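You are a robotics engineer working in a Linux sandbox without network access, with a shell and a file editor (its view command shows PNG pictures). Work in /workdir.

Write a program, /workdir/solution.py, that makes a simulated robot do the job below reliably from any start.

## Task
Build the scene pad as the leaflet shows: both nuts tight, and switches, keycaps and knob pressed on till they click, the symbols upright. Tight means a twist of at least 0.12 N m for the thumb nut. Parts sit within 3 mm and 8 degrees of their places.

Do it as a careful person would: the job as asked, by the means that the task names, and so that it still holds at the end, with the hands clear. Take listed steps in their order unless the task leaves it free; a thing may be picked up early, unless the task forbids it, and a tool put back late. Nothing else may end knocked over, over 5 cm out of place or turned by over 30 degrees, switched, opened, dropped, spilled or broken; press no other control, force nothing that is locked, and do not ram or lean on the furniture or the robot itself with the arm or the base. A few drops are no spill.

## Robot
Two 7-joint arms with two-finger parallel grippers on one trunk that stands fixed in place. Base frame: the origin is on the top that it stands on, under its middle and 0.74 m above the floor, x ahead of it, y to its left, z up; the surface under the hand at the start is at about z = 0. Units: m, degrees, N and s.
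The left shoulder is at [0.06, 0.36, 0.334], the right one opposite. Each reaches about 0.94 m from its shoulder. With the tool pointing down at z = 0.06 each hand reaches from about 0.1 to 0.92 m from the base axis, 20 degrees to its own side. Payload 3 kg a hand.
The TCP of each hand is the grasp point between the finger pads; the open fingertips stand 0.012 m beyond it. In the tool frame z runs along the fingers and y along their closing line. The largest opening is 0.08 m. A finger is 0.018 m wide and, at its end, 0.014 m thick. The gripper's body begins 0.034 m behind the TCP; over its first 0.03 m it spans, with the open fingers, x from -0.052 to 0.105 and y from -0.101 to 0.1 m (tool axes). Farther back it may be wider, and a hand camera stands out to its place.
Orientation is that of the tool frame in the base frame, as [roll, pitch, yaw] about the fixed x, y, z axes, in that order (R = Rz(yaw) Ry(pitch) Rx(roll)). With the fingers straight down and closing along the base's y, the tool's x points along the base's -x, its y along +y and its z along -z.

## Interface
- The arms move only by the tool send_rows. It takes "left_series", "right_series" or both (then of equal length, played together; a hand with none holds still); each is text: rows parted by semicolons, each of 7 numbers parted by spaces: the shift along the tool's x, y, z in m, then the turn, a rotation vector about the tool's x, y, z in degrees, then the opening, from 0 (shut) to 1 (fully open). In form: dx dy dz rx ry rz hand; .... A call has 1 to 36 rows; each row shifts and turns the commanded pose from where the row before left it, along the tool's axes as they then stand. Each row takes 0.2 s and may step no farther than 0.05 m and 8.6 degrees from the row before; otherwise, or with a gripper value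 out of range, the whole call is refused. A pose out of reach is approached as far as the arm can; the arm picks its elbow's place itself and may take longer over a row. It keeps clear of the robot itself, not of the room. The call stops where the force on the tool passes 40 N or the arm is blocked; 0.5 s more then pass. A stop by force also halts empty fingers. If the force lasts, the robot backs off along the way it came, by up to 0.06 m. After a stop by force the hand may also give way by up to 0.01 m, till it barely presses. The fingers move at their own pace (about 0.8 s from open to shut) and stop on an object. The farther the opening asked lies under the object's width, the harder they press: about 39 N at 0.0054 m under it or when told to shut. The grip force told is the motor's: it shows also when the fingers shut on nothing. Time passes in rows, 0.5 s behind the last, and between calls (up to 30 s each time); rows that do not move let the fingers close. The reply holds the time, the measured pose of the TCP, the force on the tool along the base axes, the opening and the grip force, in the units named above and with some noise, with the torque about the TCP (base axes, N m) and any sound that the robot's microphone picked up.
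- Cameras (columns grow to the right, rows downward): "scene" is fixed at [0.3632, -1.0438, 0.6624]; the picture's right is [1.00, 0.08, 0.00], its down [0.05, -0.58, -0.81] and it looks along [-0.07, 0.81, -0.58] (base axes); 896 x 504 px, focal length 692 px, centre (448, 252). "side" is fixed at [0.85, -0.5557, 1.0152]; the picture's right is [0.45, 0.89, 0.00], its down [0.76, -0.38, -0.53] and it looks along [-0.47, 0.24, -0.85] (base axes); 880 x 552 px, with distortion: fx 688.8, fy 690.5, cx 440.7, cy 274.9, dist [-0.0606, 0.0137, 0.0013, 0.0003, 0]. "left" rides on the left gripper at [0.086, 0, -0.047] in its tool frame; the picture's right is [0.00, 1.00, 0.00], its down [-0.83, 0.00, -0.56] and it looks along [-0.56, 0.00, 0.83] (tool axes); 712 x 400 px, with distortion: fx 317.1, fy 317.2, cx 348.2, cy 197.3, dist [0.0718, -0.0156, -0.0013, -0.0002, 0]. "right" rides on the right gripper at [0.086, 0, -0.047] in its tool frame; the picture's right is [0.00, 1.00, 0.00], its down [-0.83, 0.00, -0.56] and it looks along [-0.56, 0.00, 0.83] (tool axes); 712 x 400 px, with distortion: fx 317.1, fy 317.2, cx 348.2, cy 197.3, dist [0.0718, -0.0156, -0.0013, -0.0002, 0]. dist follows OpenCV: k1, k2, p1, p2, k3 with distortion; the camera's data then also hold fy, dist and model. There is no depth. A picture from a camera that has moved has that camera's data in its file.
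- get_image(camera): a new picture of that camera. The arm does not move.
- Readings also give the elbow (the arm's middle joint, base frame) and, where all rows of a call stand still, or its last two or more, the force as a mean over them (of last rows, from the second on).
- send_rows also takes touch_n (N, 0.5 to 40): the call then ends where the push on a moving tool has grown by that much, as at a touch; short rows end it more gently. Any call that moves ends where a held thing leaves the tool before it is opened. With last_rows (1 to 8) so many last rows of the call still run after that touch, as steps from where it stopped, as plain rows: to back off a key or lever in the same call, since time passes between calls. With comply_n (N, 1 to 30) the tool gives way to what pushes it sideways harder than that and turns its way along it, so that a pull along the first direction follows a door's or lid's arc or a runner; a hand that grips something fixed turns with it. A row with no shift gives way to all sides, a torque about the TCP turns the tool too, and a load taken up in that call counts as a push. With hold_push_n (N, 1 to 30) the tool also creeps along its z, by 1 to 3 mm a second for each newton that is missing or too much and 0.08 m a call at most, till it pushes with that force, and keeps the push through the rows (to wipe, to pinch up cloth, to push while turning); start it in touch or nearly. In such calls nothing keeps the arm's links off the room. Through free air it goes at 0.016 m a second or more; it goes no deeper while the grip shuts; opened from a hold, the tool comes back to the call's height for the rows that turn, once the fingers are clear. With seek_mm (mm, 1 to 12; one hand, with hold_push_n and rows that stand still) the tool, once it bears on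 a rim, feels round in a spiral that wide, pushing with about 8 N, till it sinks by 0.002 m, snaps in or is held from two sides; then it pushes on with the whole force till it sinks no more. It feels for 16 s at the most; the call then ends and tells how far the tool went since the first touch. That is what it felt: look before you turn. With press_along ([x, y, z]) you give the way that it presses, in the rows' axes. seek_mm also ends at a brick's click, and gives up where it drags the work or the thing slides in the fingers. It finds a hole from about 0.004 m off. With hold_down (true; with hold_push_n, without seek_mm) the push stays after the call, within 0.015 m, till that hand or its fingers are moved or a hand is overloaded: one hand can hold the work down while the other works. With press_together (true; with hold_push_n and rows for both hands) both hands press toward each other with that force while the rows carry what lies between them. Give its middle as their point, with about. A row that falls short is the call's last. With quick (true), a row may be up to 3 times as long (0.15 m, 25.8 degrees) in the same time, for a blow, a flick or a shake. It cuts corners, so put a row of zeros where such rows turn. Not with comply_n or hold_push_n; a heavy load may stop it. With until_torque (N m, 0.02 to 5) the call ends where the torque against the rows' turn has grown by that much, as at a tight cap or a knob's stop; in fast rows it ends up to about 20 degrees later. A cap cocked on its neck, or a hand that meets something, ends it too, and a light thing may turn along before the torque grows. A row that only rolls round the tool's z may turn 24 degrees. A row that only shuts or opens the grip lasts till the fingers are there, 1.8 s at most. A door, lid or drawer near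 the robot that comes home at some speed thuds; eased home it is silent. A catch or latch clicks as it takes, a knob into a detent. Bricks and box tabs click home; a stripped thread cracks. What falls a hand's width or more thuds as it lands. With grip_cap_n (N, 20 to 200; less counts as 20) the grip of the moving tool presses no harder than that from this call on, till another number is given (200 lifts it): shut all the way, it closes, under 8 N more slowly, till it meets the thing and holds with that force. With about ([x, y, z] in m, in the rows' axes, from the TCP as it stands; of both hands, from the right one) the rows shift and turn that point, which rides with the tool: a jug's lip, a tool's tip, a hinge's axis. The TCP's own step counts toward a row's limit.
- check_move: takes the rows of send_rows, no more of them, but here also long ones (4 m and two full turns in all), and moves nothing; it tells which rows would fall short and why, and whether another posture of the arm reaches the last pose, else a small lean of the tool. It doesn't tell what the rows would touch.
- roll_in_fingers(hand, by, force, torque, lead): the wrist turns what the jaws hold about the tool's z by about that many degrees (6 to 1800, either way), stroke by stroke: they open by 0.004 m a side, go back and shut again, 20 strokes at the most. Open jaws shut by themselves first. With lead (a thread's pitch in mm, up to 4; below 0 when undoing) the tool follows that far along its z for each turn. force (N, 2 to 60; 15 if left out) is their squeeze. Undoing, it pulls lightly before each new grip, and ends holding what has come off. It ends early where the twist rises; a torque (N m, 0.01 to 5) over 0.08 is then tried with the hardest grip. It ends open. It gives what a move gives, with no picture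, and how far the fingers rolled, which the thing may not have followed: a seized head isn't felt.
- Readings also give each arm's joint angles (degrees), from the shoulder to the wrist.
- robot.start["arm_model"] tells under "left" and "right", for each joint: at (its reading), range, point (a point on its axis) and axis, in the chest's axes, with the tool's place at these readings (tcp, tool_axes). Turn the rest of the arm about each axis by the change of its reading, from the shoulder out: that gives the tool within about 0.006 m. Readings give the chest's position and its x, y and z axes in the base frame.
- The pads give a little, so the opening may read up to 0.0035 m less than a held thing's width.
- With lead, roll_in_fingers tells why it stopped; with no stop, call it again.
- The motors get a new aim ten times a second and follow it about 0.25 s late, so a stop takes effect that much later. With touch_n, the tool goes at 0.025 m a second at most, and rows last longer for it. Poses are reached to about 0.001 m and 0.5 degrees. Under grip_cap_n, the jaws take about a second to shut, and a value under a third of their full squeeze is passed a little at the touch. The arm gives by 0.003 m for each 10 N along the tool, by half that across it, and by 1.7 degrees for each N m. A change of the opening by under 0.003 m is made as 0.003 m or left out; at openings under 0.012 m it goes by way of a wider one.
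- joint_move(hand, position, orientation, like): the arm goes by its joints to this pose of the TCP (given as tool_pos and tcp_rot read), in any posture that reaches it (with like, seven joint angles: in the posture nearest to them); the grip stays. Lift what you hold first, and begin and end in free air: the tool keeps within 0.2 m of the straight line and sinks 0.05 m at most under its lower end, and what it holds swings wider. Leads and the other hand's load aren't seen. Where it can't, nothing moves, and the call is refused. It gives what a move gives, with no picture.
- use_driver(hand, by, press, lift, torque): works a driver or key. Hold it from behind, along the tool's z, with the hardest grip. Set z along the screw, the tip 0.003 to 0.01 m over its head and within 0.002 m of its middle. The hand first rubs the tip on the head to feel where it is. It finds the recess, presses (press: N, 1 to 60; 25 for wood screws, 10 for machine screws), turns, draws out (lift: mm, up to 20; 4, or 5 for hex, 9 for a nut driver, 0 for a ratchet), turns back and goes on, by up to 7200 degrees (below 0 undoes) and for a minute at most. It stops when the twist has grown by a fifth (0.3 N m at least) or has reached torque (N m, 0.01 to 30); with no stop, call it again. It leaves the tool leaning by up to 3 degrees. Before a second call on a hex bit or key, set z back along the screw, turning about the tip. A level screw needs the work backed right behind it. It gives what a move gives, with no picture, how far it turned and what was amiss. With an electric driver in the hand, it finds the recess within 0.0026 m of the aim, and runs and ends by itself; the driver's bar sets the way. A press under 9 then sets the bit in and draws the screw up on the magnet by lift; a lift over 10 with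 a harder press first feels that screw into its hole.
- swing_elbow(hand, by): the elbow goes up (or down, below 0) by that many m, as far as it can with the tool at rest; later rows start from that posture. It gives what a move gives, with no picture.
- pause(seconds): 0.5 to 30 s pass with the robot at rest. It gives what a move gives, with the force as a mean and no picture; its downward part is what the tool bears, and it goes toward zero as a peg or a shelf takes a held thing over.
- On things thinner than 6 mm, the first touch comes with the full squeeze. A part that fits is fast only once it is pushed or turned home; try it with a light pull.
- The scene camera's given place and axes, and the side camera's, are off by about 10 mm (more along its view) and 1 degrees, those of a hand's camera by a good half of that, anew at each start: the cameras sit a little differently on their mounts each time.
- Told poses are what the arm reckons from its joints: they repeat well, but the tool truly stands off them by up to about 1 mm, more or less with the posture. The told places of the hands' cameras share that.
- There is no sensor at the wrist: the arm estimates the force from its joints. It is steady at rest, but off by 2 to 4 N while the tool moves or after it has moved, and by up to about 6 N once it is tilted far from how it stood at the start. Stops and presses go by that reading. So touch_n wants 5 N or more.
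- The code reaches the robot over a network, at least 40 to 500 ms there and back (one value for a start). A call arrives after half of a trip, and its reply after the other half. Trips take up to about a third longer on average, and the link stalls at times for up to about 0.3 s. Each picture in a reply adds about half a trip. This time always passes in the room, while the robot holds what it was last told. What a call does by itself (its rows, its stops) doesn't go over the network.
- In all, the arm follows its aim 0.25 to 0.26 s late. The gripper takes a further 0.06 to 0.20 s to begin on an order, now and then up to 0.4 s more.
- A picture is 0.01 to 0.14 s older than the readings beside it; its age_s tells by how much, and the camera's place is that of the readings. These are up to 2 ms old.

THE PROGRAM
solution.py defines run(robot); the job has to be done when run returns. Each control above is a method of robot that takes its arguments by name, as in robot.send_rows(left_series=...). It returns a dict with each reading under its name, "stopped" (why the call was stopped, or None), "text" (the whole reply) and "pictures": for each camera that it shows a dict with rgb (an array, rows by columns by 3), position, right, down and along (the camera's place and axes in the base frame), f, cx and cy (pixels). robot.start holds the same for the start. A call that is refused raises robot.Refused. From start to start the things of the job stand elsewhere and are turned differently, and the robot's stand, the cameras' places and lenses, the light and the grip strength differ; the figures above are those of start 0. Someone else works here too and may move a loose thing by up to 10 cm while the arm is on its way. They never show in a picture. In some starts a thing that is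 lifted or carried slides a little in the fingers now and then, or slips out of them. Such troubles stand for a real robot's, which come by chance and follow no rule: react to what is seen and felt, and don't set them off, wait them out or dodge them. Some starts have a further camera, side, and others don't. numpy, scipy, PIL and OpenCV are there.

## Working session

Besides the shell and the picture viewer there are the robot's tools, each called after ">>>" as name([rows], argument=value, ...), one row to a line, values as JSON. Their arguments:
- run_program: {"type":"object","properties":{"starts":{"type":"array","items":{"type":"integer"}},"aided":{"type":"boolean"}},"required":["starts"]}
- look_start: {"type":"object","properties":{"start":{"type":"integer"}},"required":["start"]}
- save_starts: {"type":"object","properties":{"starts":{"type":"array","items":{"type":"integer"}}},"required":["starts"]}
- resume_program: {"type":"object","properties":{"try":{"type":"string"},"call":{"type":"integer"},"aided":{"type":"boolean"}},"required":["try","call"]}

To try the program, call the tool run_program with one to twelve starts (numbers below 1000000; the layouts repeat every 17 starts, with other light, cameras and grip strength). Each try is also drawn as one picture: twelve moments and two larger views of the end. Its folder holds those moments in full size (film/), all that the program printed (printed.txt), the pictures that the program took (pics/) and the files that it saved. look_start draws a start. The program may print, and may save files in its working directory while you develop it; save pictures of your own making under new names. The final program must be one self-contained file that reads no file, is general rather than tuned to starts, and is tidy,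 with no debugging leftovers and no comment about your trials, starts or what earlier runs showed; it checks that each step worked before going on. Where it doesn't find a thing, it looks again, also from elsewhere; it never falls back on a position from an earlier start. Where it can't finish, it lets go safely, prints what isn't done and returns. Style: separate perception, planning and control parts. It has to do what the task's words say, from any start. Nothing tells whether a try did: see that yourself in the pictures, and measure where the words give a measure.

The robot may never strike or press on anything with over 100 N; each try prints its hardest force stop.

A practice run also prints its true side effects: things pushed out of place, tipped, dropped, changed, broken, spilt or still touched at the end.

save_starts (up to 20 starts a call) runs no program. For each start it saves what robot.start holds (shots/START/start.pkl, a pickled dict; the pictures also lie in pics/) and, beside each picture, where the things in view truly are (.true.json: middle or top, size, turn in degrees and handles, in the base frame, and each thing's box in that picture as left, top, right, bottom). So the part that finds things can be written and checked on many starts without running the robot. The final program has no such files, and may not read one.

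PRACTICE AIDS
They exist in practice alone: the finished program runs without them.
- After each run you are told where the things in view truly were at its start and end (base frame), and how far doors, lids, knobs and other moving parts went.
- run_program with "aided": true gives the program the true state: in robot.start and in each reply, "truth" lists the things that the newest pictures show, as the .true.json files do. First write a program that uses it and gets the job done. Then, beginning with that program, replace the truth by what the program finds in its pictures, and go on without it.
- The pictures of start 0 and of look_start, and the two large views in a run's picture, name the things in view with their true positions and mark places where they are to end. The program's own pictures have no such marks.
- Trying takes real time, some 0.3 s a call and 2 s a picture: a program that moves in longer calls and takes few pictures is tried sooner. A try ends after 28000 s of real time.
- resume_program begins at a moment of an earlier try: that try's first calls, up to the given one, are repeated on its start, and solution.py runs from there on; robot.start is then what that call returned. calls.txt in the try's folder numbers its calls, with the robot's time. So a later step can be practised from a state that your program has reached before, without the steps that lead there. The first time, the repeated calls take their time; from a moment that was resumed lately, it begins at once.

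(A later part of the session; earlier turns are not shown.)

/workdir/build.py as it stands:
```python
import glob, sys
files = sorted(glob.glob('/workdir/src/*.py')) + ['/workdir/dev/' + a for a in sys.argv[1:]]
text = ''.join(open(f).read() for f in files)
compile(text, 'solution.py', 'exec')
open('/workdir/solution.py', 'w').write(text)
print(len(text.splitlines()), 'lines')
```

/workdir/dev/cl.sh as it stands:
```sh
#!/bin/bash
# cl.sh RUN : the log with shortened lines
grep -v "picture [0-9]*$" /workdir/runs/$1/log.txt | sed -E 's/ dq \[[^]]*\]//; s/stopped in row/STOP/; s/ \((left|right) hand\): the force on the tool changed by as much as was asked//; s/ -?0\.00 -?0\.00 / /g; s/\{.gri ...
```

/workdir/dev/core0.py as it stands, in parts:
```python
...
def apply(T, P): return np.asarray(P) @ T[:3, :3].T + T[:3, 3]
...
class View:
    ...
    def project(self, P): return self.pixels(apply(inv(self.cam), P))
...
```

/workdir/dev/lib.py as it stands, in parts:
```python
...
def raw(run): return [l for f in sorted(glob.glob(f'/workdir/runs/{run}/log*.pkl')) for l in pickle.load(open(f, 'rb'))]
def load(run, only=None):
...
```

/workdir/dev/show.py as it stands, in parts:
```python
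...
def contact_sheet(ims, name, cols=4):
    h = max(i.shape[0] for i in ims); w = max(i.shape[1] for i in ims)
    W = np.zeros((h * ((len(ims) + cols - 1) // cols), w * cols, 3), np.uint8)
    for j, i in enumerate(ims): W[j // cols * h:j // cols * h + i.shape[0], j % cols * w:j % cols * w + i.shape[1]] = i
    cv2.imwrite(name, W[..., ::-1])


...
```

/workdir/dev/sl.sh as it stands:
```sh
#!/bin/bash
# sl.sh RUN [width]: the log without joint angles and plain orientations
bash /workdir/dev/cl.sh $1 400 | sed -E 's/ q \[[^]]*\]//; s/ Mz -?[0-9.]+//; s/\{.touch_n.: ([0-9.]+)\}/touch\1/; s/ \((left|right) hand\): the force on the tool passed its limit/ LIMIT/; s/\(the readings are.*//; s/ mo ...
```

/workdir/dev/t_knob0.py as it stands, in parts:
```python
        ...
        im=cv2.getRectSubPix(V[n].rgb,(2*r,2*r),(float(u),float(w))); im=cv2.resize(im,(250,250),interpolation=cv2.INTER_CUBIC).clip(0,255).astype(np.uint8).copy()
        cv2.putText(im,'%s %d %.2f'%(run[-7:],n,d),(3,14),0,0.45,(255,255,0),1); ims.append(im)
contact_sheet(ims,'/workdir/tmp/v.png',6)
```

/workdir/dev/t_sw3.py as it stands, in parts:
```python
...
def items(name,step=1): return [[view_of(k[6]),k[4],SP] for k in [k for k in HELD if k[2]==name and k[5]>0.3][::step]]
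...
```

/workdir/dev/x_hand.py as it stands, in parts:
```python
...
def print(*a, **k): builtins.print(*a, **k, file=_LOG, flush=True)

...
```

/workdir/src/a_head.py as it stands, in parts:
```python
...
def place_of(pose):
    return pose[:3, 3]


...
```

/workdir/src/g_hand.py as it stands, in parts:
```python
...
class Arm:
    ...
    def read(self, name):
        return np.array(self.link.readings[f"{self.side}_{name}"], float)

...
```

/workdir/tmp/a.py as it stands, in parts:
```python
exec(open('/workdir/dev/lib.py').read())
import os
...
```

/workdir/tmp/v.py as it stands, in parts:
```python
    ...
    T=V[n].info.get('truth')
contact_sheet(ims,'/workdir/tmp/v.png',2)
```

```bash
cd /workdir; python build.py; for s in 22 25 12 14; do echo "=== $s"; bash dev/sl.sh 043_start$s 190 | sed -n '/> mount (knob)/,$p' | grep -v "^ #" | grep -v "outlook\|to_seat" | head -70; done
```

```text
2097 lines
=== 22
> mount (knob) 
> find (knob) 
> examine (knob [453.10 -282.37 0.00 | 0.00]) 
 discover knob 67 [460.09 -295.52 0.00 | 0.00] 0.77/64 from [464.34 -289.77 0.00 | 0.00]
< examine [460.09 -295.52 0.00 | 0.00] 0.2s
< find [460.09 -295.52 0.00 | 0.00] 0.2s
> try_to_take (knob [460.09 -295.52 0.00 | 0.00] Plan(33 l [-0.00 0.00 16.40 | 180.00 0.00 150.00])) 
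> take (knob [460.09 -295.52 0.00 | 0.00] Plan(33 l [-0.00 0.00 16.40 | 180.00 0.00 150.00])) 
 star 68 [458.59 -295.27 0.00 | 0.00] 0.35/64 in hand [1.62 -1.38 84.99 | 179.82 -0.22 149.79]
! SETBACK in take the knob isn't where it was
> recover () 
> mount (knob) 
> left_in_seat (knob) 
 fit track_pad built_edges [69] [276.17 -149.17 -0.15 | -0.12 0.32 -90.36] 0.93/120 moved [-0.45 0.31 0.09 | -0.12 0.32 0.22]
 fit <genexpr> knob_edges [69] [277.25 -186.62 27.99 | -0.59 -0.37 -89.95] 0.19/64 moved [-0.71 1.25 1.35 | -0.47 -0.69 0.41]
 fit <genexpr> knob_edges [69] [276.96 -186.25 28.64 | 0.22 -1.97 -90.17] 0.20/64 moved [-1.07 0.96 -0.01 | 0.34 -2.29 0.19]
 fit <genexpr> knob_edges [69] [276.51 -185.82 30.03 | 0.16 0.23 -89.56] 0.14/64 moved [-1.49 0.51 -0.62 | 0.28 -0.09 0.79]
 fit <genexpr> knob_edges [69] [275.63 -188.07 32.72 | 2.98 -5.32 -90.46] 0.12/64 moved [0.76 -0.36 0.08 | 3.10 -5.64 -0.11]
 fit <genexpr> knob_edges [69] [275.07 -187.37 33.34 | 0.99 1.83 -91.00] 0.14/64 moved [0.07 -0.92 -1.30 | 1.11 1.52 -0.64]
 fit <genexpr> knob_edges [69] [276.50 -186.60 35.73 | 0.52 -2.11 -90.76] 0.14/64 moved [-0.71 0.50 -0.92 | 0.64 -2.43 -0.41]
 fit <genexpr> knob_edges [69] [277.25 -186.62 27.99 | -0.59 -0.37 -89.95] 0.19/64 moved [-0.71 1.25 1.35 | -0.47 -0.69 0.41]
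 fit <genexpr> knob_edges [69] [276.96 -186.25 28.64 | 0.22 -1.97 -90.17] 0.20/64 moved [-1.07 0.96 -0.01 | 0.34 -2.29 0.19]
 fit <genexpr> knob_edges [69] [276.51 -185.82 30.03 | 0.16 0.23 -89.56] 0.14/64 moved [-1.49 0.51 -0.62 | 0.28 -0.09 0.79]
 fit <genexpr> knob_edges [69] [275.63 -188.07 32.72 | 2.98 -5.32 -90.46] 0.12/64 moved [0.76 -0.36 0.08 | 3.10 -5.64 -0.11]
 fit <genexpr> knob_edges [69] [275.07 -187.37 33.34 | 0.99 1.83 -91.00] 0.14/64 moved [0.07 -0.92 -1.30 | 1.11 1.52 -0.64]
 fit <genexpr> knob_edges [69] [276.50 -186.60 35.73 | 0.52 -2.11 -90.76] 0.14/64 moved [-0.71 0.50 -0.92 | 0.64 -2.43 -0.41]
> find (knob) 
> examine (knob [456.27 -293.33 0.00 | 0.00]) 
 discover knob 70 [458.83 -295.70 0.00 | 0.00] 0.44/66 from [458.08 -288.95 0.00 | 0.00]
< examine [458.83 -295.70 0.00 | 0.00] 0.2s
< find [458.83 -295.70 0.00 | 0.00] 0.2s
> try_to_take (knob [458.83 -295.70 0.00 | 0.00] Plan(40 l [-0.00 0.00 16.40 | 180.00 0.00 150.00])) 
> take (knob [458.83 -295.70 0.00 | 0.00] Plan(40 l [-0.00 0.00 16.40 | 180.00 0.00 150.00])) 
 star 71 [457.83 -295.20 0.00 | 0.00] 0.43/64 in hand [1.40 -1.02 84.80 | -179.89 -0.06 149.99]
 star 72 [457.08 -294.70 0.00 | 0.00] 0.40/66 in hand [0.09 0.41 34.60 | -179.98 0.05 149.99]
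< touch True 0.0s
 star 73 [458.57 -296.38 68.01 | 0.02 -0.02 -0.00] 0.37/34 in hand [-2.45 -0.67 16.70 | -179.98 0.05 149.99]
 star 73 [458.02 -295.68 72.01 | 0.02 -0.02 -0.00] 0.20/21 in hand [-1.62 -0.34 12.70 | -179.98 0.05 149.99]
 star 73 [456.52 -294.18 71.01 | 0.02 -0.02 -0.00] 0.62/22 in hand [0.43 0.21 13.70 | -179.98 0.05 149.99]
 star 73 [456.52 -294.68 70.01 | 0.02 -0.02 -0.00] 0.30/25 in hand [0.18 -0.23 14.70 | -179.98 0.05 149.99]
 star 73 [457.27 -294.68 69.01 | 0.02 -0.02 -0.00] 0.37/29 in hand [-0.47 0.15 15.70 | -179.98 0.05 149.99]
 star 73 [458.02 -295.68 68.01 | 0.02 -0.02 -0.00] 0.35/32 in hand [-1.62 -0.34 16.70 | -179.98 0.05 149.99]
 star 73 [458.02 -295.68 67.01 | 0.02 -0.02 -0.00] 0.22/32 in hand [-1.62 -0.34 17.70 | -179.98 0.05 149.99]
 star 73 [458.02 -295.68 66.01 | 0.02 -0.02 -0.00] 0.16/33 in hand [-1.62 -0.34 18.70 | -179.98 0.05 149.99]
 star 73 [458.02 -295.68 65.01 | 0.02 -0.02 -0.00] 0.13/35 in hand [-1.62 -0.34 19.70 | -179.98 0.05 149.99]
 star 73 [457.27 -294.18 64.01 | 0.02 -0.02 -0.00] 0.13/39 in hand [-0.22 0.58 20.70 | -179.98 0.05 149.99]
 star 73 [458.02 -294.18 63.01 | 0.02 -0.02 -0.00] 0.15/40 in hand [-0.87 0.96 21.70 | -179.98 0.05 149.99]
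 star 73 [458.02 -294.18 62.01 | 0.02 -0.02 -0.00] 0.16/40 in hand [-0.87 0.96 22.70 | -179.98 0.05 149.99]
 star 73 [458.02 -294.18 61.01 | 0.02 -0.02 -0.00] 0.24/43 in hand [-0.87 0.96 23.70 | -179.98 0.05 149.99]
 star 73 [458.02 -294.18 60.01 | 0.02 -0.02 -0.00] 0.11/45 in hand [-0.87 0.96 24.70 | -179.98 0.05 149.99]
 star 73 [458.02 -294.18 59.01 | 0.02 -0.02 -0.00] 0.12/44 in hand [-0.88 0.96 25.70 | -179.98 0.05 149.99]
 star 73 [458.02 -294.18 58.01 | 0.02 -0.02 -0.00] 0.17/47 in hand [-0.88 0.96 26.70 | -179.98 0.05 149.99]
 star 73 [458.02 -294.18 57.01 | 0.02 -0.02 -0.00] 0.17/50 in hand [-0.88 0.96 27.70 | -179.98 0.05 149.99]
 star 73 [458.02 -294.18 56.01 | 0.02 -0.02 -0.00] 0.19/50 in hand [-0.88 0.96 28.70 | -179.98 0.05 149.99]
 star 73 [458.02 -294.18 55.01 | 0.02 -0.02 -0.00] 0.07/53 in hand [-0.88 0.96 29.70 | -179.98 0.05 149.99]
< try_to_take True 0.4s
> insert (knob [38.00 0.00 27.00 | -150.00]) 
 star 74 [276.84 -188.83 71.65 | -0.24 -0.37 119.53] 0.37/24 in hand [2.66 0.07 13.70 | -179.98 0.05 149.99]
 star 74 [276.01 -186.77 75.66 | -0.24 -0.37 119.53] 0.12/18 in hand [0.58 0.91 9.70 | -179.98 0.05 149.99]
 star 74 [276.98 -185.93 74.67 | -0.24 -0.37 119.53] 0.17/20 in hand [-0.26 -0.05 10.70 | -179.98 0.05 149.99]
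 star 74 [276.86 -185.72 73.67 | -0.24 -0.37 119.53] 0.22/19 in hand [-0.47 0.08 11.70 | -179.98 0.05 149.99]
 star 74 [276.51 -187.64 72.66 | -0.24 -0.37 119.53] 0.32/21 in hand [1.46 0.41 12.70 | -179.98 0.05 149.99]
 star 74 [276.73 -187.52 71.66 | -0.24 -0.37 119.53] 0.36/24 in hand [1.35 0.19 13.70 | -179.98 0.05 149.99]
 star 74 [276.51 -187.64 70.66 | -0.24 -0.37 119.53] 0.23/28 in hand [1.48 0.41 14.70 | -179.98 0.05 149.99]
 star 74 [277.10 -186.15 69.67 | -0.24 -0.37 119.53] 0.29/31 in hand [-0.00 -0.17 15.70 | -179.98 0.05 149.99]
 star 74 [277.07 -185.59 68.67 | -0.24 -0.37 119.53] 0.22/31 in hand [-0.56 -0.13 16.70 | -179.98 0.05 149.99]
 star 74 [275.77 -186.33 67.67 | -0.24 -0.37 119.53] 0.14/35 in hand [0.20 1.17 17.70 | -179.98 0.05 149.99]
 star 74 [277.07 -185.59 66.67 | -0.24 -0.37 119.53] 0.13/35 in hand [-0.54 -0.13 18.70 | -179.98 0.05 149.99]
 star 74 [277.81 -186.90 65.66 | -0.24 -0.37 119.53] 0.12/38 in hand [0.76 -0.88 19.70 | -179.98 0.05 149.99]
 star 74 [276.01 -186.77 64.66 | -0.24 -0.37 119.53] 0.12/40 in hand [0.66 0.92 20.70 | -179.98 0.05 149.99]
=== 25
> mount (knob) 
> find (knob) 
> examine (knob [198.52 111.44 0.00 | 0.00]) 
 discover knob 75 [196.17 105.61 0.00 | 0.00] 0.55/64 from [197.67 103.61 0.00 | 0.00]
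< examine [196.17 105.61 0.00 | 0.00] 0.3s
< find [196.17 105.61 0.00 | 0.00] 0.3s
> try_to_take (knob [196.17 105.61 0.00 | 0.00] Plan(6 r [-0.00 -0.00 16.40 | -180.00 0.00 -150.00])) 
> take (knob [196.17 105.61 0.00 | 0.00] Plan(6 r [-0.00 -0.00 16.40 | -180.00 0.00 -150.00])) 
 star 76 [197.42 106.11 0.00 | 0.00] 0.38/66 in hand [-0.49 0.49 85.37 | -179.98 0.12 -149.98]
 star 77 [195.67 104.86 0.00 | 0.00] 0.27/66 in hand [1.97 0.15 34.05 | -179.96 0.13 -149.99]
! SETBACK in take the knob isn't where it was
> recover () 
> mount (knob) 
> left_in_seat (knob) 
 fit track_pad built_edges [78] [301.20 192.05 0.85 | 0.18 -0.36 -135.43] 0.92/130 moved [1.12 -0.41 0.46 | 0.18 -0.36 -0.32]
 fit <genexpr> knob_edges [78] [275.20 163.48 26.08 | -1.65 -1.09 -136.21] 0.18/66 moved [0.73 2.19 -2.01 | -1.83 -0.73 -0.78]
 fit <genexpr> knob_edges [78] [273.66 165.95 30.16 | 0.11 -0.29 -135.53] 0.14/64 moved [0.10 -0.65 0.07 | -0.07 0.07 -0.10]
 fit <genexpr> knob_edges [78] [274.15 166.65 33.13 | 1.63 0.27 -135.91] 0.11/64 moved [-0.73 -0.80 1.05 | 1.45 0.63 -0.48]
 fit <genexpr> knob_edges [78] [274.00 165.42 34.46 | 1.60 -0.59 -135.25] 0.11/64 moved [0.24 -0.04 0.37 | 1.42 -0.22 0.18]
 fit <genexpr> knob_edges [78] [274.12 166.29 35.42 | 0.52 -1.87 -134.95] 0.09/64 moved [-0.47 -0.57 -0.66 | 0.35 -1.51 0.48]
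 fit <genexpr> knob_edges [78] [273.21 166.10 37.25 | 0.42 -0.97 -135.94] 0.11/64 moved [0.32 -1.08 -0.84 | 0.24 -0.61 -0.50]
 fit <genexpr> knob_edges [78] [275.20 163.48 26.08 | -1.65 -1.09 -136.21] 0.18/66 moved [0.73 2.19 -2.01 | -1.83 -0.73 -0.78]
 fit <genexpr> knob_edges [78] [273.66 165.95 30.16 | 0.11 -0.29 -135.53] 0.14/64 moved [0.10 -0.65 0.07 | -0.07 0.07 -0.10]
 fit <genexpr> knob_edges [78] [274.15 166.65 33.13 | 1.63 0.27 -135.91] 0.11/64 moved [-0.73 -0.80 1.05 | 1.45 0.63 -0.48]
 fit <genexpr> knob_edges [78] [274.00 165.42 34.46 | 1.60 -0.59 -135.25] 0.11/64 moved [0.24 -0.04 0.37 | 1.42 -0.22 0.18]
 fit <genexpr> knob_edges [78] [274.12 166.29 35.42 | 0.52 -1.87 -134.95] 0.09/64 moved [-0.47 -0.57 -0.66 | 0.35 -1.51 0.48]
 fit <genexpr> knob_edges [78] [273.21 166.10 37.25 | 0.42 -0.97 -135.94] 0.11/64 moved [0.32 -1.08 -0.84 | 0.24 -0.61 -0.50]
> find (knob) 
> examine (knob [196.70 104.79 0.00 | 0.00]) 
 discover knob 79 [196.91 105.96 0.00 | 0.00] 0.53/66 from [198.66 102.21 0.00 | 0.00]
< examine [196.91 105.96 0.00 | 0.00] 0.3s
< find [196.91 105.96 0.00 | 0.00] 0.3s
> try_to_take (knob [196.91 105.96 0.00 | 0.00] Plan(8 r [-0.00 0.00 16.40 | 180.00 0.00 180.00])) 
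> take (knob [196.91 105.96 0.00 | 0.00] Plan(8 r [-0.00 0.00 16.40 | 180.00 0.00 180.00])) 
 star 80 [197.41 105.71 0.00 | 0.00] 0.40/64 in hand [0.81 0.10 85.18 | -179.95 -0.11 179.85]
 star 81 [197.66 105.71 0.00 | 0.00] 0.30/64 in hand [-0.72 -0.02 34.41 | -179.92 -0.12 179.86]
! SETBACK in take the knob isn't where it was
> recover () 
> recover () 
=== 12
> mount (knob) 
> find (knob) 
> examine (knob [359.16 38.62 0.00 | 0.00]) 
 discover knob 72 [362.72 32.17 0.00 | 0.00] 0.77/64 from [366.22 39.67 0.00 | 0.00]
< examine [362.72 32.17 0.00 | 0.00] 0.3s
< find [362.72 32.17 0.00 | 0.00] 0.3s
> try_to_take (knob [362.72 32.17 0.00 | 0.00] Plan(6 l [-0.00 0.00 16.40 | 180.00 0.00 120.00])) 
> take (knob [362.72 32.17 0.00 | 0.00] Plan(6 l [-0.00 0.00 16.40 | 180.00 0.00 120.00])) 
 star 73 [362.72 31.42 0.00 | 0.00] 0.52/64 in hand [0.23 -0.74 85.07 | -179.87 -0.16 120.21]
 star 74 [361.72 33.17 0.00 | 0.00] 0.27/64 in hand [1.83 -0.29 34.62 | -179.88 -0.13 120.20]
! SETBACK in take the knob isn't where it was
> recover () 
> mount (knob) 
> left_in_seat (knob) 
 fit track_pad built_edges [75] [206.21 -3.78 0.67 | -0.00 0.25 -107.87] 0.78/120 moved [-0.15 -0.07 -0.19 | -0.00 0.25 0.18]
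 fit <genexpr> knob_edges [75] [195.91 -38.99 27.02 | -0.28 4.68 -107.68] 0.12/64 moved [-1.44 0.99 -0.48 | -0.28 4.42 0.19]
 fit <genexpr> knob_edges [75] [195.26 -40.21 29.15 | -5.43 2.57 -107.60] 0.16/64 moved [-0.08 0.75 -0.35 | -5.43 2.32 0.26]
 fit <genexpr> knob_edges [75] [194.93 -40.35 31.69 | -0.75 -0.07 -108.08] 0.17/64 moved [0.15 0.48 0.19 | -0.75 -0.32 -0.22]
 fit <genexpr> knob_edges [75] [194.94 -40.18 31.95 | -0.74 -0.10 -107.78] 0.17/64 moved [-0.01 0.44 -1.55 | -0.74 -0.35 0.08]
 fit <genexpr> knob_edges [75] [192.87 -40.49 36.96 | 0.40 1.24 -107.73] 0.11/64 moved [0.91 -1.43 1.46 | 0.40 0.99 0.14]
 fit <genexpr> knob_edges [75] [192.61 -40.03 38.16 | 2.56 1.41 -107.83] 0.06/64 moved [0.55 -1.82 0.67 | 2.56 1.16 0.03]
 fit <genexpr> knob_edges [75] [195.91 -38.99 27.02 | -0.28 4.68 -107.68] 0.12/64 moved [-1.44 0.99 -0.48 | -0.28 4.42 0.19]
 fit <genexpr> knob_edges [75] [195.26 -40.21 29.15 | -5.43 2.57 -107.60] 0.16/64 moved [-0.08 0.75 -0.35 | -5.43 2.32 0.26]
 fit <genexpr> knob_edges [75] [194.93 -40.35 31.69 | -0.75 -0.07 -108.08] 0.17/64 moved [0.15 0.48 0.19 | -0.75 -0.32 -0.22]
 fit <genexpr> knob_edges [75] [194.94 -40.18 31.95 | -0.74 -0.10 -107.78] 0.17/64 moved [-0.01 0.44 -1.55 | -0.74 -0.35 0.08]
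 fit <genexpr> knob_edges [75] [192.87 -40.49 36.96 | 0.40 1.24 -107.73] 0.11/64 moved [0.91 -1.43 1.46 | 0.40 0.99 0.14]
 fit <genexpr> knob_edges [75] [192.61 -40.03 38.16 | 2.56 1.41 -107.83] 0.06/64 moved [0.55 -1.82 0.67 | 2.56 1.16 0.03]
> find (knob) 
> examine (knob [362.16 31.43 0.00 | 0.00]) 
 discover knob 76 [363.41 31.93 0.00 | 0.00] 0.45/64 from [362.16 31.43 0.00 | 0.00]
< examine [363.41 31.93 0.00 | 0.00] 0.3s
< find [363.41 31.93 0.00 | 0.00] 0.3s
> try_to_take (knob [363.41 31.93 0.00 | 0.00] Plan(9 l [-0.00 0.00 16.40 | 180.00 0.00 180.00])) 
> take (knob [363.41 31.93 0.00 | 0.00] Plan(9 l [-0.00 0.00 16.40 | 180.00 0.00 180.00])) 
 star 77 [361.66 31.43 0.00 | 0.00] 0.50/64 in hand [1.66 -0.25 84.80 | -179.95 -0.02 179.96]
 star 78 [361.66 31.68 0.00 | 0.00] 0.31/64 in hand [-0.36 -0.22 34.00 | -179.96 -0.02 179.93]
! SETBACK in take the knob isn't where it was
> recover () 
> recover () 
=== 14
> mount (knob) 
> find (knob) 
> examine (knob [262.46 -456.85 0.00 | 0.00]) 
 discover knob 72 [262.93 -460.21 0.00 | 0.00] 0.69/48 from [266.43 -455.71 0.00 | 0.00]
< examine [262.93 -460.21 0.00 | 0.00] 0.2s
< find [262.93 -460.21 0.00 | 0.00] 0.2s
< aside (Plan(105 r [0.00 -0.00 13.10 | 180.00 0.00 -75.00]) Plan(105 r [0.00 -0.00 13.10 | 180.00 0.00 -60.00]) Plan(107 r [0.00 -0.00 13.10 | 180.00 0.00 -45.00]) ..16) 0.2s
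< out_of_corner (Plan(105 r [0.00 -0.00 13.10 | 180.00 0.00 -75.00]) Plan(105 r [0.00 -0.00 13.10 | 180.00 0.00 -60.00]) Plan(107 r [0.00 -0.00 13.10 | 180.00 0.00 -45.00]) ..16) 0.5s
> move_aside (knob [262.93 -460.21 0.00 | 0.00] (Plan(105 r [0.00 -0.00 13.10 | 180.00 0.00 -75.00]) Plan(105 r [0.00 -0.00 13.10 | 180.00 0.00 -60.00]) Plan(107 r [0.00 -0.00 13.10 | 180.00
> try_to_take (knob [262.93 -460.21 0.00 | 0.00] Plan(105 r [0.00 -0.00 13.10 | 180.00 0.00 -75.00])) 
> take (knob [262.93 -460.21 0.00 | 0.00] Plan(105 r [0.00 -0.00 13.10 | 180.00 0.00 -75.00])) 
 star 73 [261.43 -460.46 0.00 | 0.00] 0.63/64 in hand [-0.17 2.56 85.27 | -179.94 -0.30 -74.78]
 star 74 [262.18 -459.96 0.00 | 0.00] 0.34/64 in hand [0.63 -1.76 30.69 | -179.92 -0.25 -74.80]
! SETBACK in take the knob isn't where it was
> recover () 
> mount (knob) 
> left_in_seat (knob) 
 fit track_pad built_edges [75] [278.47 -150.73 0.82 | 0.16 -0.23 -92.26] 0.94/136 moved [-0.76 0.81 -0.43 | 0.16 -0.23 0.21]
 fit <genexpr> knob_edges [75] [277.17 -189.30 28.07 | -0.47 1.51 -92.86] 0.16/64 moved [0.70 0.29 0.09 | -0.64 1.74 -0.61]
 fit <genexpr> knob_edges [75] [276.83 -189.27 29.46 | -2.18 1.67 -91.65] 0.14/64 moved [0.68 -0.04 -0.52 | -2.34 1.90 0.60]
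 fit <genexpr> knob_edges [75] [276.59 -189.04 30.79 | 0.65 -0.38 -91.49] 0.19/62 moved [0.46 -0.30 -1.19 | 0.49 -0.15 0.77]
 fit <genexpr> knob_edges [75] [276.11 -189.34 32.30 | 0.40 0.01 -92.67] 0.17/64 moved [0.78 -0.76 -1.68 | 0.24 0.24 -0.41]
 fit <genexpr> knob_edges [75] [277.60 -188.90 36.87 | -2.10 -1.85 -91.83] 0.14/64 moved [0.29 0.71 0.89 | -2.26 -1.62 0.43]
 fit <genexpr> knob_edges [75] [277.26 -188.73 38.33 | -1.44 -2.01 -91.91] 0.09/64 moved [0.13 0.37 0.36 | -1.60 -1.78 0.36]
 fit <genexpr> knob_edges [75] [277.17 -189.30 28.07 | -0.47 1.51 -92.86] 0.16/64 moved [0.70 0.29 0.09 | -0.64 1.74 -0.61]
 fit <genexpr> knob_edges [75] [276.83 -189.27 29.46 | -2.18 1.67 -91.65] 0.14/64 moved [0.68 -0.04 -0.52 | -2.34 1.90 0.60]
 fit <genexpr> knob_edges [75] [276.59 -189.04 30.79 | 0.65 -0.38 -91.49] 0.19/62 moved [0.46 -0.30 -1.19 | 0.49 -0.15 0.77]
 fit <genexpr> knob_edges [75] [276.11 -189.34 32.30 | 0.40 0.01 -92.67] 0.17/64 moved [0.78 -0.76 -1.68 | 0.24 0.24 -0.41]
 fit <genexpr> knob_edges [75] [277.60 -188.90 36.87 | -2.10 -1.85 -91.83] 0.14/64 moved [0.29 0.71 0.89 | -2.26 -1.62 0.43]
 fit <genexpr> knob_edges [75] [277.26 -188.73 38.33 | -1.44 -2.01 -91.91] 0.09/64 moved [0.13 0.37 0.36 | -1.60 -1.78 0.36]
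> find (knob) 
> examine (knob [266.95 -462.95 0.00 | 0.00]) 
 discover knob 76 [262.82 -461.31 0.00 | 0.00] 0.93/54 from [262.57 -459.81 0.00 | 0.00]
< examine [262.82 -461.31 0.00 | 0.00] 0.3s
< find [262.82 -461.31 0.00 | 0.00] 0.3s
< aside (Plan(80 r [0.00 -0.00 13.10 | 180.00 0.00 -75.00]) Plan(82 r [0.00 -0.00 13.10 | 180.00 0.00 -60.00]) Plan(84 r [0.00 -0.00 13.10 | 180.00 0.00 -45.00]) ..16) 0.3s
< out_of_corner (Plan(80 r [0.00 -0.00 13.10 | 180.00 0.00 -75.00]) Plan(82 r [0.00 -0.00 13.10 | 180.00 0.00 -60.00]) Plan(84 r [0.00 -0.00 13.10 | 180.00 0.00 -45.00]) ..16) 0.6s
> move_aside (knob [262.82 -461.31 0.00 | 0.00] (Plan(80 r [0.00 -0.00 13.10 | 180.00 0.00 -75.00]) Plan(82 r [0.00 -0.00 13.10 | 180.00 0.00 -60.00]) Plan(84 r [0.00 -0.00 13.10 | 180.00 0.
> try_to_take (knob [262.82 -461.31 0.00 | 0.00] Plan(80 r [0.00 -0.00 13.10 | 180.00 0.00 -75.00])) 
> take (knob [262.82 -461.31 0.00 | 0.00] Plan(80 r [0.00 -0.00 13.10 | 180.00 0.00 -75.00])) 
 REFUSED joint_move the robot refused an order (it found no way there; nothing moved) [ 10. 10. -44. 157. -157. -17. 19.]
 star 77 [261.07 -461.81 0.00 | 0.00] 0.66/64 in hand [0.10 2.70 85.02 | -179.90 -0.29 -74.87]
 star 78 [261.82 -459.56 0.00 | 0.00] 0.41/66 in hand [-1.79 -1.89 30.69 | 179.81 0.05 -75.24]
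< touch True 0.0s
 star 79 [261.76 -458.44 70.97 | 0.03 0.08 -0.05] 0.78/30 in hand [-1.43 -0.50 13.40 | -179.83 -0.15 -74.74]
< try_to_take True 0.3s
> set_down ([374.82 -194.56 0.00 | -92.26]) 
 REFUSED joint_move the robot refused an order (it found no way there; nothing moved) [ 28. 3. -0. 164. -0. 14. 15.]
 REFUSED joint_move the robot refused an order (it found no way there; nothing moved) [ 23. 7. -27. 161. -76. -2. 13.]
 star 80 [374.51 -193.59 72.12 | 0.01 -0.19 -91.94] 0.48/30 in hand [-0.47 -0.24 13.40 | -179.83 -0.15 -74.74]
 star 80 [374.69 -194.30 76.13 | 0.01 -0.19 -91.94] 0.18/23 in hand [-0.46 -0.99 9.40 | -179.83 -0.15 -74.74]
 star 80 [374.69 -194.30 75.13 | 0.01 -0.19 -91.94] 0.24/31 in hand [-0.46 -0.98 10.40 | -179.83 -0.15 -74.74]
 star 80 [374.70 -194.05 74.13 | 0.01 -0.19 -91.94] 0.23/30 in hand [-0.53 -0.74 11.40 | -179.83 -0.15 -74.74]
 star 80 [374.70 -194.05 73.13 | 0.01 -0.19 -91.94] 0.57/31 in hand [-0.54 -0.73 12.40 | -179.83 -0.15 -74.74]
 star 80 [374.71 -193.80 72.13 | 0.01 -0.19 -91.94] 0.58/33 in hand [-0.61 -0.49 13.40 | -179.83 -0.15 -74.74]
 star 80 [376.23 -193.10 71.12 | 0.01 -0.19 -91.94] 0.80/31 in hand [-2.26 -0.15 14.39 | -179.83 -0.15 -74.74]
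 star 80 [376.23 -193.10 70.12 | 0.01 -0.19 -91.94] 0.76/31 in hand [-2.26 -0.15 15.39 | -179.83 -0.15 -74.74]
 star 80 [376.24 -192.85 69.12 | 0.01 -0.19 -91.94] 0.40/34 in hand [-2.33 0.10 16.39 | -179.83 -0.15 -74.74]
 star 80 [376.19 -194.35 68.13 | 0.01 -0.19 -91.94] 0.15/43 in hand [-1.94 -1.34 17.40 | -179.83 -0.15 -74.74]
 star 80 [376.21 -193.85 67.13 | 0.01 -0.19 -91.94] 0.11/45 in hand [-2.07 -0.86 18.39 | -179.83 -0.15 -74.74]
 star 80 [374.69 -194.30 66.13 | 0.01 -0.19 -91.94] 0.12/45 in hand [-0.50 -0.94 19.40 | -179.83 -0.15 -74.74]
 star 80 [374.69 -194.30 65.13 | 0.01 -0.19 -91.94] 0.07/43 in hand [-0.50 -0.93 20.40 | -179.83 -0.15 -74.74]
 star 80 [375.44 -194.32 64.13 | 0.01 -0.19 -91.94] 0.12/40 in hand [-1.23 -1.13 21.40 | -179.83 -0.15 -74.74]
 star 80 [375.94 -194.34 63.13 | 0.01 -0.19 -91.94] 0.14/49 in hand [-1.72 -1.25 22.40 | -179.83 -0.15 -74.74]
 star 80 [374.69 -194.30 62.13 | 0.01 -0.19 -91.94] 0.11/43 in hand [-0.52 -0.92 23.40 | -179.83 -0.15 -74.74]
 star 80 [374.69 -194.30 61.13 | 0.01 -0.19 -91.94] 0.16/44 in hand [-0.52 -0.91 24.40 | -179.83 -0.15 -74.74]
 star 80 [374.69 -194.30 60.13 | 0.01 -0.19 -91.94] 0.15/45 in hand [-0.53 -0.91 25.40 | -179.83 -0.15 -74.74]
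 star 80 [375.19 -194.32 59.13 | 0.01 -0.19 -91.94] 0.13/51 in hand [-1.01 -1.04 26.40 | -179.83 -0.15 -74.74]
< touch True 0.0s
> find (knob) 
```

```bash
cd /workdir; cat > dev/kv.py <<'E'
exec(open('/workdir/dev/lib.py').read())
# kv.py RUN.. : crops round the knob in the views where it was fitted
ims=[]
for run in sys.argv[2:]:
    F=[f for f in pickle.load(open(f'/workdir/runs/{run}/fits.pkl','rb')) if f['shape']=='knob_edges' and f['who'] in('star','discover')]
    first={}
    for f in F: first.setdefault(f['views'][0],f)
    ns=list(first)[:int(sys.argv[1])]
    V=load(run,set(ns))
    for k in range(int(sys.argv[1])):
        if k>=len(ns): ims.append(np.zeros((10,10,3),np.uint8)); continue
        n=ns[k]; v=V[n]; p=first[n]['pose']
        c=v.project(apply(p,(0,0,0.010))); d=norm(place_of(v.camera)-place_of(p)); h=int(0.021*317/d)
        im=cv2.getRectSubPix(v.rgb,(2*h,2*h),tuple(map(float,c)))
        im=cv2.resize(im,(240,240),interpolation=cv2.INTER_CUBIC).clip(0,255).astype(np.uint8)
        cv2.putText(im,'%s %d %.2f'%(run[9:],n,first[n]['support']),(3,14),0,0.5,(255,255,0),1); ims.append(im)
contact_sheet(ims,'/workdir/tmp/v.png',int(sys.argv[1]))
E
python dev/kv.py 7 043_start22 043_start25 043_start12 043_start14 043_start19
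```

```text
(no output)
```

View /workdir/tmp/v.png

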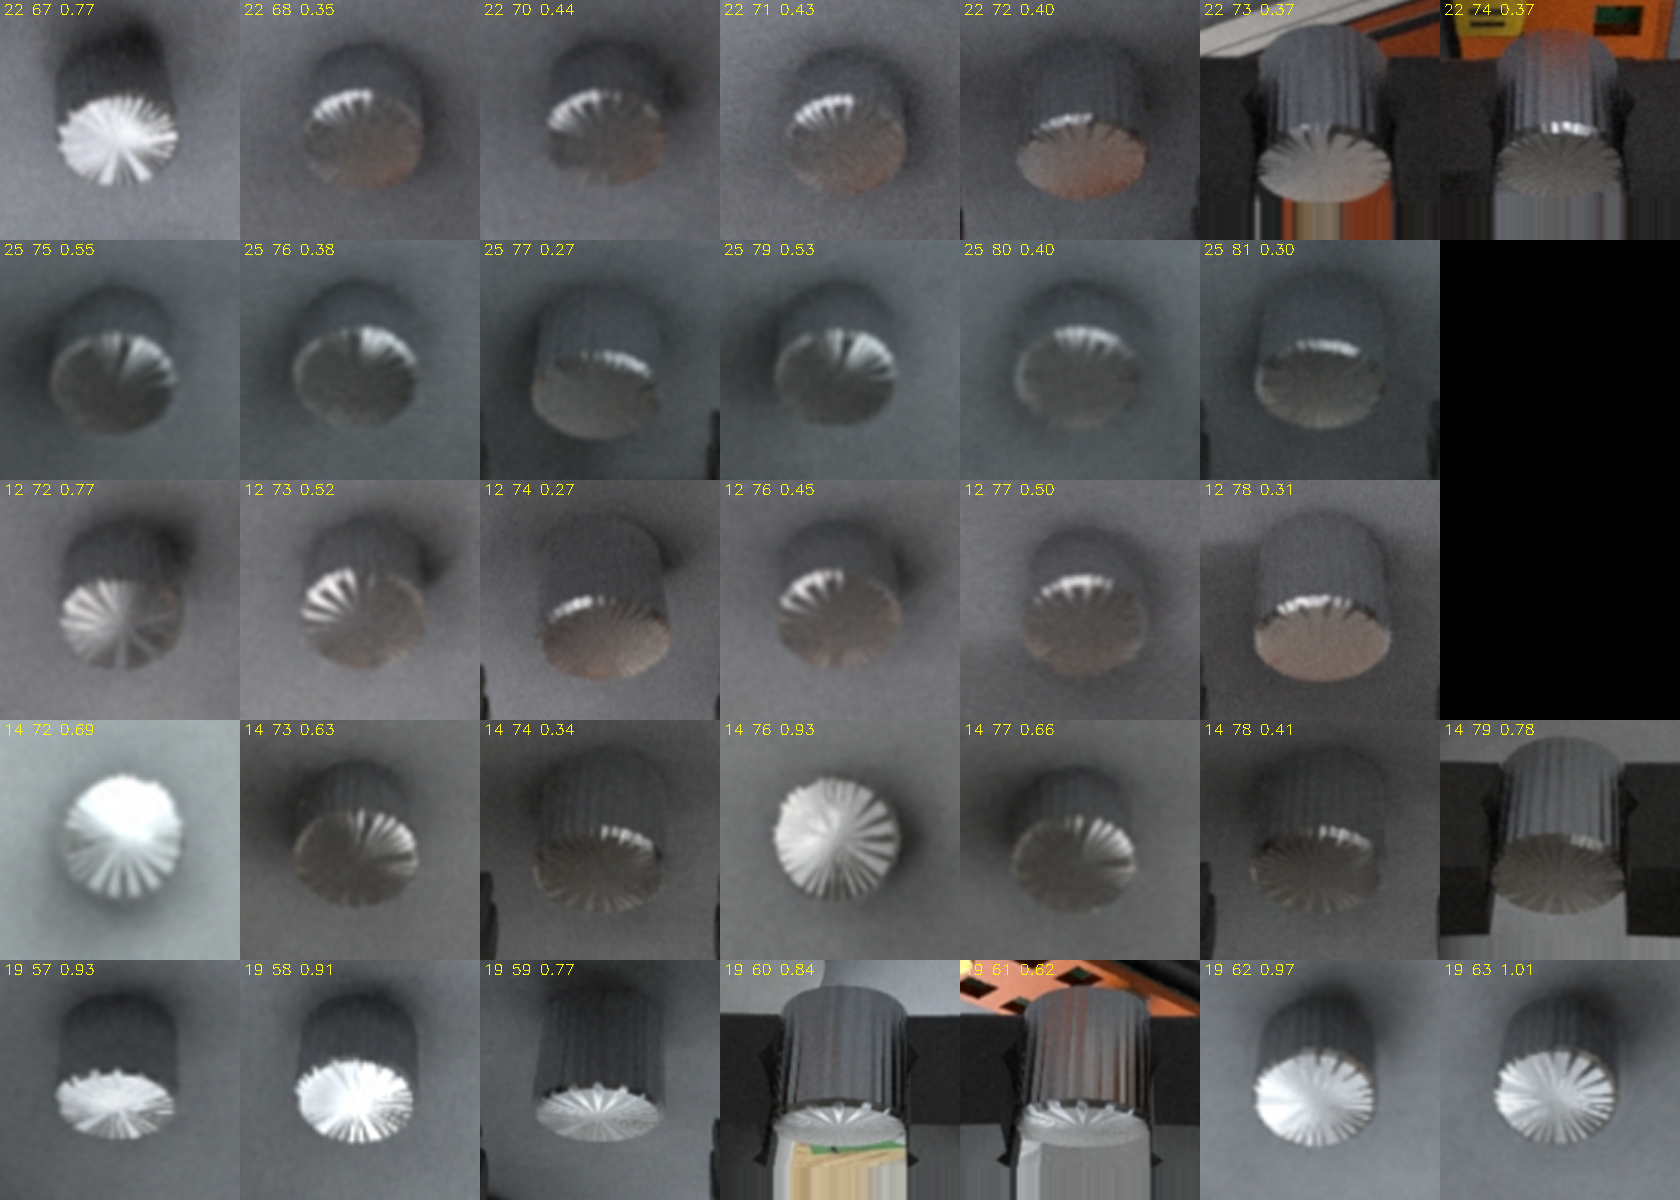

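```bash
cd /workdir; cat > dev/mk_kn.py <<'E'
exec(open('/workdir/dev/lib.py').read())
import re
out=[]
for run in sorted(glob.glob('/workdir/runs/04[3-9]_*')):
    run=run.split('/')[-1]
    if not glob.glob(f'/workdir/runs/{run}/log0*.pkl'): continue
    F=[f for f in pickle.load(open(f'/workdir/runs/{run}/fits.pkl','rb')) if f['shape']=='knob_edges' and f['who'] in('star','discover')]
    first={}
    for f in F: first.setdefault(f['views'][0],f)
    R=raw(run); group=0; was=None
    for n,f in first.items():
        held=f['guess'][2,3]>0.02
        if was is not None and held!=was: group+=1
        was=held
        out.append(dict(run=run,n=n,held=held,group=group,guess=f['guess'],pose=f['pose'],support=f['support'],who=f['who'],l={k:R[n][k] for k in('pic','fix','gap')}))
pickle.dump(out,open('/workdir/tmp/kn.pkl','wb')); print(len(out))
for o in out: print(o['run'][9:],o['n'],o['group'],'H' if o['held'] else 'T',np.round(o['pose'][:3,3]*1e3,1),'%.2f'%o['support'],end=' | ')
E
python dev/mk_kn.py
```

```text
112
12 72 0 T [362.7  32.2   0. ] 0.77 | 12 73 0 T [362.7  31.4   0. ] 0.52 | 12 74 0 T [361.7  33.2   0. ] 0.27 | 12 76 0 T [363.4  31.9   0. ] 0.45 | 12 77 0 T [361.7  31.4   0. ] 0.50 | 12 78 0 T [361.7  31.7   0. ] 0.31 | 14 72 0 T [ 262.9 -460.2    0. ] 0.69 | 14 73 0 T [ 261.4 -460.5    0. ] 0.63 | 14 74 0 T [ 262.2 -460.     0. ] 0.34 | 14 76 0 T [ 262.8 -461.3    0. ] 0.93 | 14 77 0 T [ 261.1 -461.8    0. ] 0.66 | 14 78 0 T [ 261.8 -459.6    0. ] 0.41 | 14 79 1 H [ 261.8 -458.4   71. ] 0.78 | 14 80 1 H [ 374.5 -193.6   72.1] 0.48 | 14 81 2 T [ 372.  -194.7    0. ] 0.53 | 14 82 2 T [ 372.8 -195.2    0. ] 0.50 | 14 83 2 T [ 374.  -195.2    0. ] 0.38 | 14 84 3 H [ 374.2 -195.7   68.9] 0.76 | 14 85 3 H [ 277.4 -185.6   68.2] 0.69 | 14 86 3 H [ 276.2 -188.9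   41.3] 0.78 | 14 87 3 H [ 276.5 -188.6   28.6] 0.24 | 18 57 0 T [64.3 51.4  0. ] 1.00 | 18 58 0 T [64.3 51.1  0. ] 0.82 | 18 59 0 T [64.  51.4  0. ] 1.12 | 18 60 1 H [ 93.5 101.9  69. ] 1.16 | 18 61 1 H [226.2 117.2  68.5] 0.97 | 18 62 2 T [242.6  54.7   0. ] 1.14 | 18 63 2 T [242.6  54.7   0. ] 1.14 | 18 64 2 T [241.8  54.7   0. ] 0.86 | 18 65 3 H [241.9  54.5  68.6] 0.99 | 18 66 3 H [274.7 166.5  68.4] 0.74 | 18 67 3 H [273.3 167.6  40. ] 0.63 | 18 68 3 H [274.3 168.3  28.1] 0.64 | 19 57 0 T [ 210.4 -337.6    0. ] 0.93 | 19 58 0 T [ 210.9 -337.1    0. ] 0.91 | 19 59 0 T [ 210.1 -337.1    0. ] 0.77 | 19 60 1 H [ 222.9 -323.8   86.8] 0.84 | 19 61 1 H [387.  -56.2  86.4] 0.62 | 19 62 2 T [374.7 -73.2   0. ] 0.97 | 19 63 2 T [374.5 -73.2   0. ] 1.01 | 19 64 2 T [374.2 -72.9   0. ] 0.89 | 19 65 3 H [373.4 -72.8  68. ] 0.82 | 19 66 3 H [ 272.7 -186.    68.7] 0.85 | 19 67 3 H [ 275.  -187.5   41.3] 0.97 | 19 68 3 H [ 274.9 -188.1   28.2] 0.52 | 20 55 0 T [ 74.  -93.2   0. ] 0.78 | 20 56 0 T [ 73.8 -92.9   0. ] 0.94 | 20 57 0 T [ 73.5 -92.2   0. ] 0.80 | 20 58 1 H [ 73.3 -92.2  68.1] 0.44 | 20 59 1 H [ 220.3 -143.3   68.2] 0.89 | 20 60 1 H [ 219.9 -140.1   40.2] 0.89 | 20 61 1 H [ 220.  -140.8   41.7] 0.90 | 20 62 1 H [ 220.1 -142.    28.2] 0.66 | 22 67 0 T [ 460.1 -295.5    0. ] 0.77 | 22 68 0 T [ 458.6 -295.3    0. ] 0.35 | 22 70 0 T [ 458.8 -295.7    0. ] 0.44 | 22 71 0 T [ 457.8 -295.2    0. ] 0.43 | 22 72 0 T [ 457.1 -294.7    0. ] 0.40 | 22 73 1 H [ 458.6 -296.4   68. ] 0.37 | 22 74 1 H [ 276.8 -188.8   71.6] 0.37 | 22 75 1 H [ 276.1 -189.    40.9] 0.23 | 22 76 1 H [ 276.2 -187.5   39.2] 0.26 | 22 77 1 H [ 429.9 -127.7   71.5] 0.95 | 23 82 0 T [ 363.3 -166.7    0. ] 1.01 | 23 83 0 T [ 363.3 -166.4    0. ] 1.06 | 23 84 0 T [ 362.3 -167.2    0. ] 0.91 | 23 85 1 H [ 362.2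 -165.4   68.8] 0.94 | 23 86 1 H [ 272.9 -290.5   68.2] 0.99 | 23 87 1 H [ 274.5 -290.    40.9] 0.99 | 23 88 1 H [ 274.7 -213.   120.3] 0.91 | 23 89 1 H [ 377.3 -176.6   68.8] 0.98 | 23 91 2 T [ 377.4 -176.6    0. ] 0.78 | 23 92 2 T [ 377.6 -176.3    0. ] 0.70 | 23 93 2 T [ 378.4 -176.8    0. ] 0.48 | 23 94 3 H [ 377.3 -176.9   68.4] 1.08 | 23 95 3 H [ 274.8 -290.3   68.4] 1.07 | 23 96 3 H [ 274.2 -291.4   40.4] 1.01 | 23 97 3 H [ 274.8 -213.6  120.3] 0.91 | 23 98 3 H [ 377.3 -176.9   69.2] 1.05 | 24 67 0 T [ 192.4 -255.2    0. ] 0.74 | 24 68 0 T [ 192.9 -254.7    0. ] 0.79 | 24 69 0 T [ 192.7 -255.2    0. ] 0.62 | 24 70 1 H [ 192.4 -254.2   68. ] 0.94 | 24 71 1 H [ 275.1 -189.7   68.5] 0.87 | 24 72 1 H [ 276.3 -188.7   41. ] 0.92 | 24 73 1 H [ 275.4 -189.6   28.6] 0.68 | 25 75 0 T [196.2 105.6   0. ] 0.55 | 25 76 0 T [197.4 106.1   0. ] 0.38 | 25 77 0 T [195.7 104.9   0. ] 0.27 | 25 79 0 T [196.9 106.    0. ] 0.53 | 25 80 0 T [197.4 105.7   0. ] 0.40 | 25 81 0 T [197.7 105.7   0. ] 0.30 | 26 56 0 T [312.5 210.5   0. ] 0.17 | 26 57 0 T [297.4 250.5   0. ] 0.20 | 26 58 0 T [357.1 281.8   0. ] 0.18 | 26 59 0 T [146.5  -4.6   0. ] 0.33 | 26 60 0 T [154.3 -74.5   0. ] 0.60 | 26 61 0 T [154.3 -74.    0. ] 0.65 | 26 62 0 T [154.6 -74.3   0. ] 0.43 | 26 63 1 H [155.4 -75.1  68.1] 0.58 | 26 64 1 H [225.6 -38.2  68.8] 0.96 | 26 65 1 H [225.1 -36.9  41.2] 0.98 | 26 66 1 H [225.2 -37.9  40.9] 0.93 | 26 67 1 H [225.  -36.3  41.3] 0.87 | 26 68 1 H [224.8 -36.7  41.1] 0.92 | 26 69 1 H [225.6 -38.   41. ] 0.89 | 26 70 1 H [224.2 -35.5  41.6] 0.95 | 26 71 1 H [223.8 -37.7  41.4] 0.75 | 26 72 1 H [225.2 -34.9  41.9] 0.93 | 26 73 1 H [225.7 -36.3  40.9] 0.92 | 26 74 1 H [224.5 -37.4  42.3] 0.95 | 26 75 1 H [224.6 -38.5  28. ] 0.65 | 
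```

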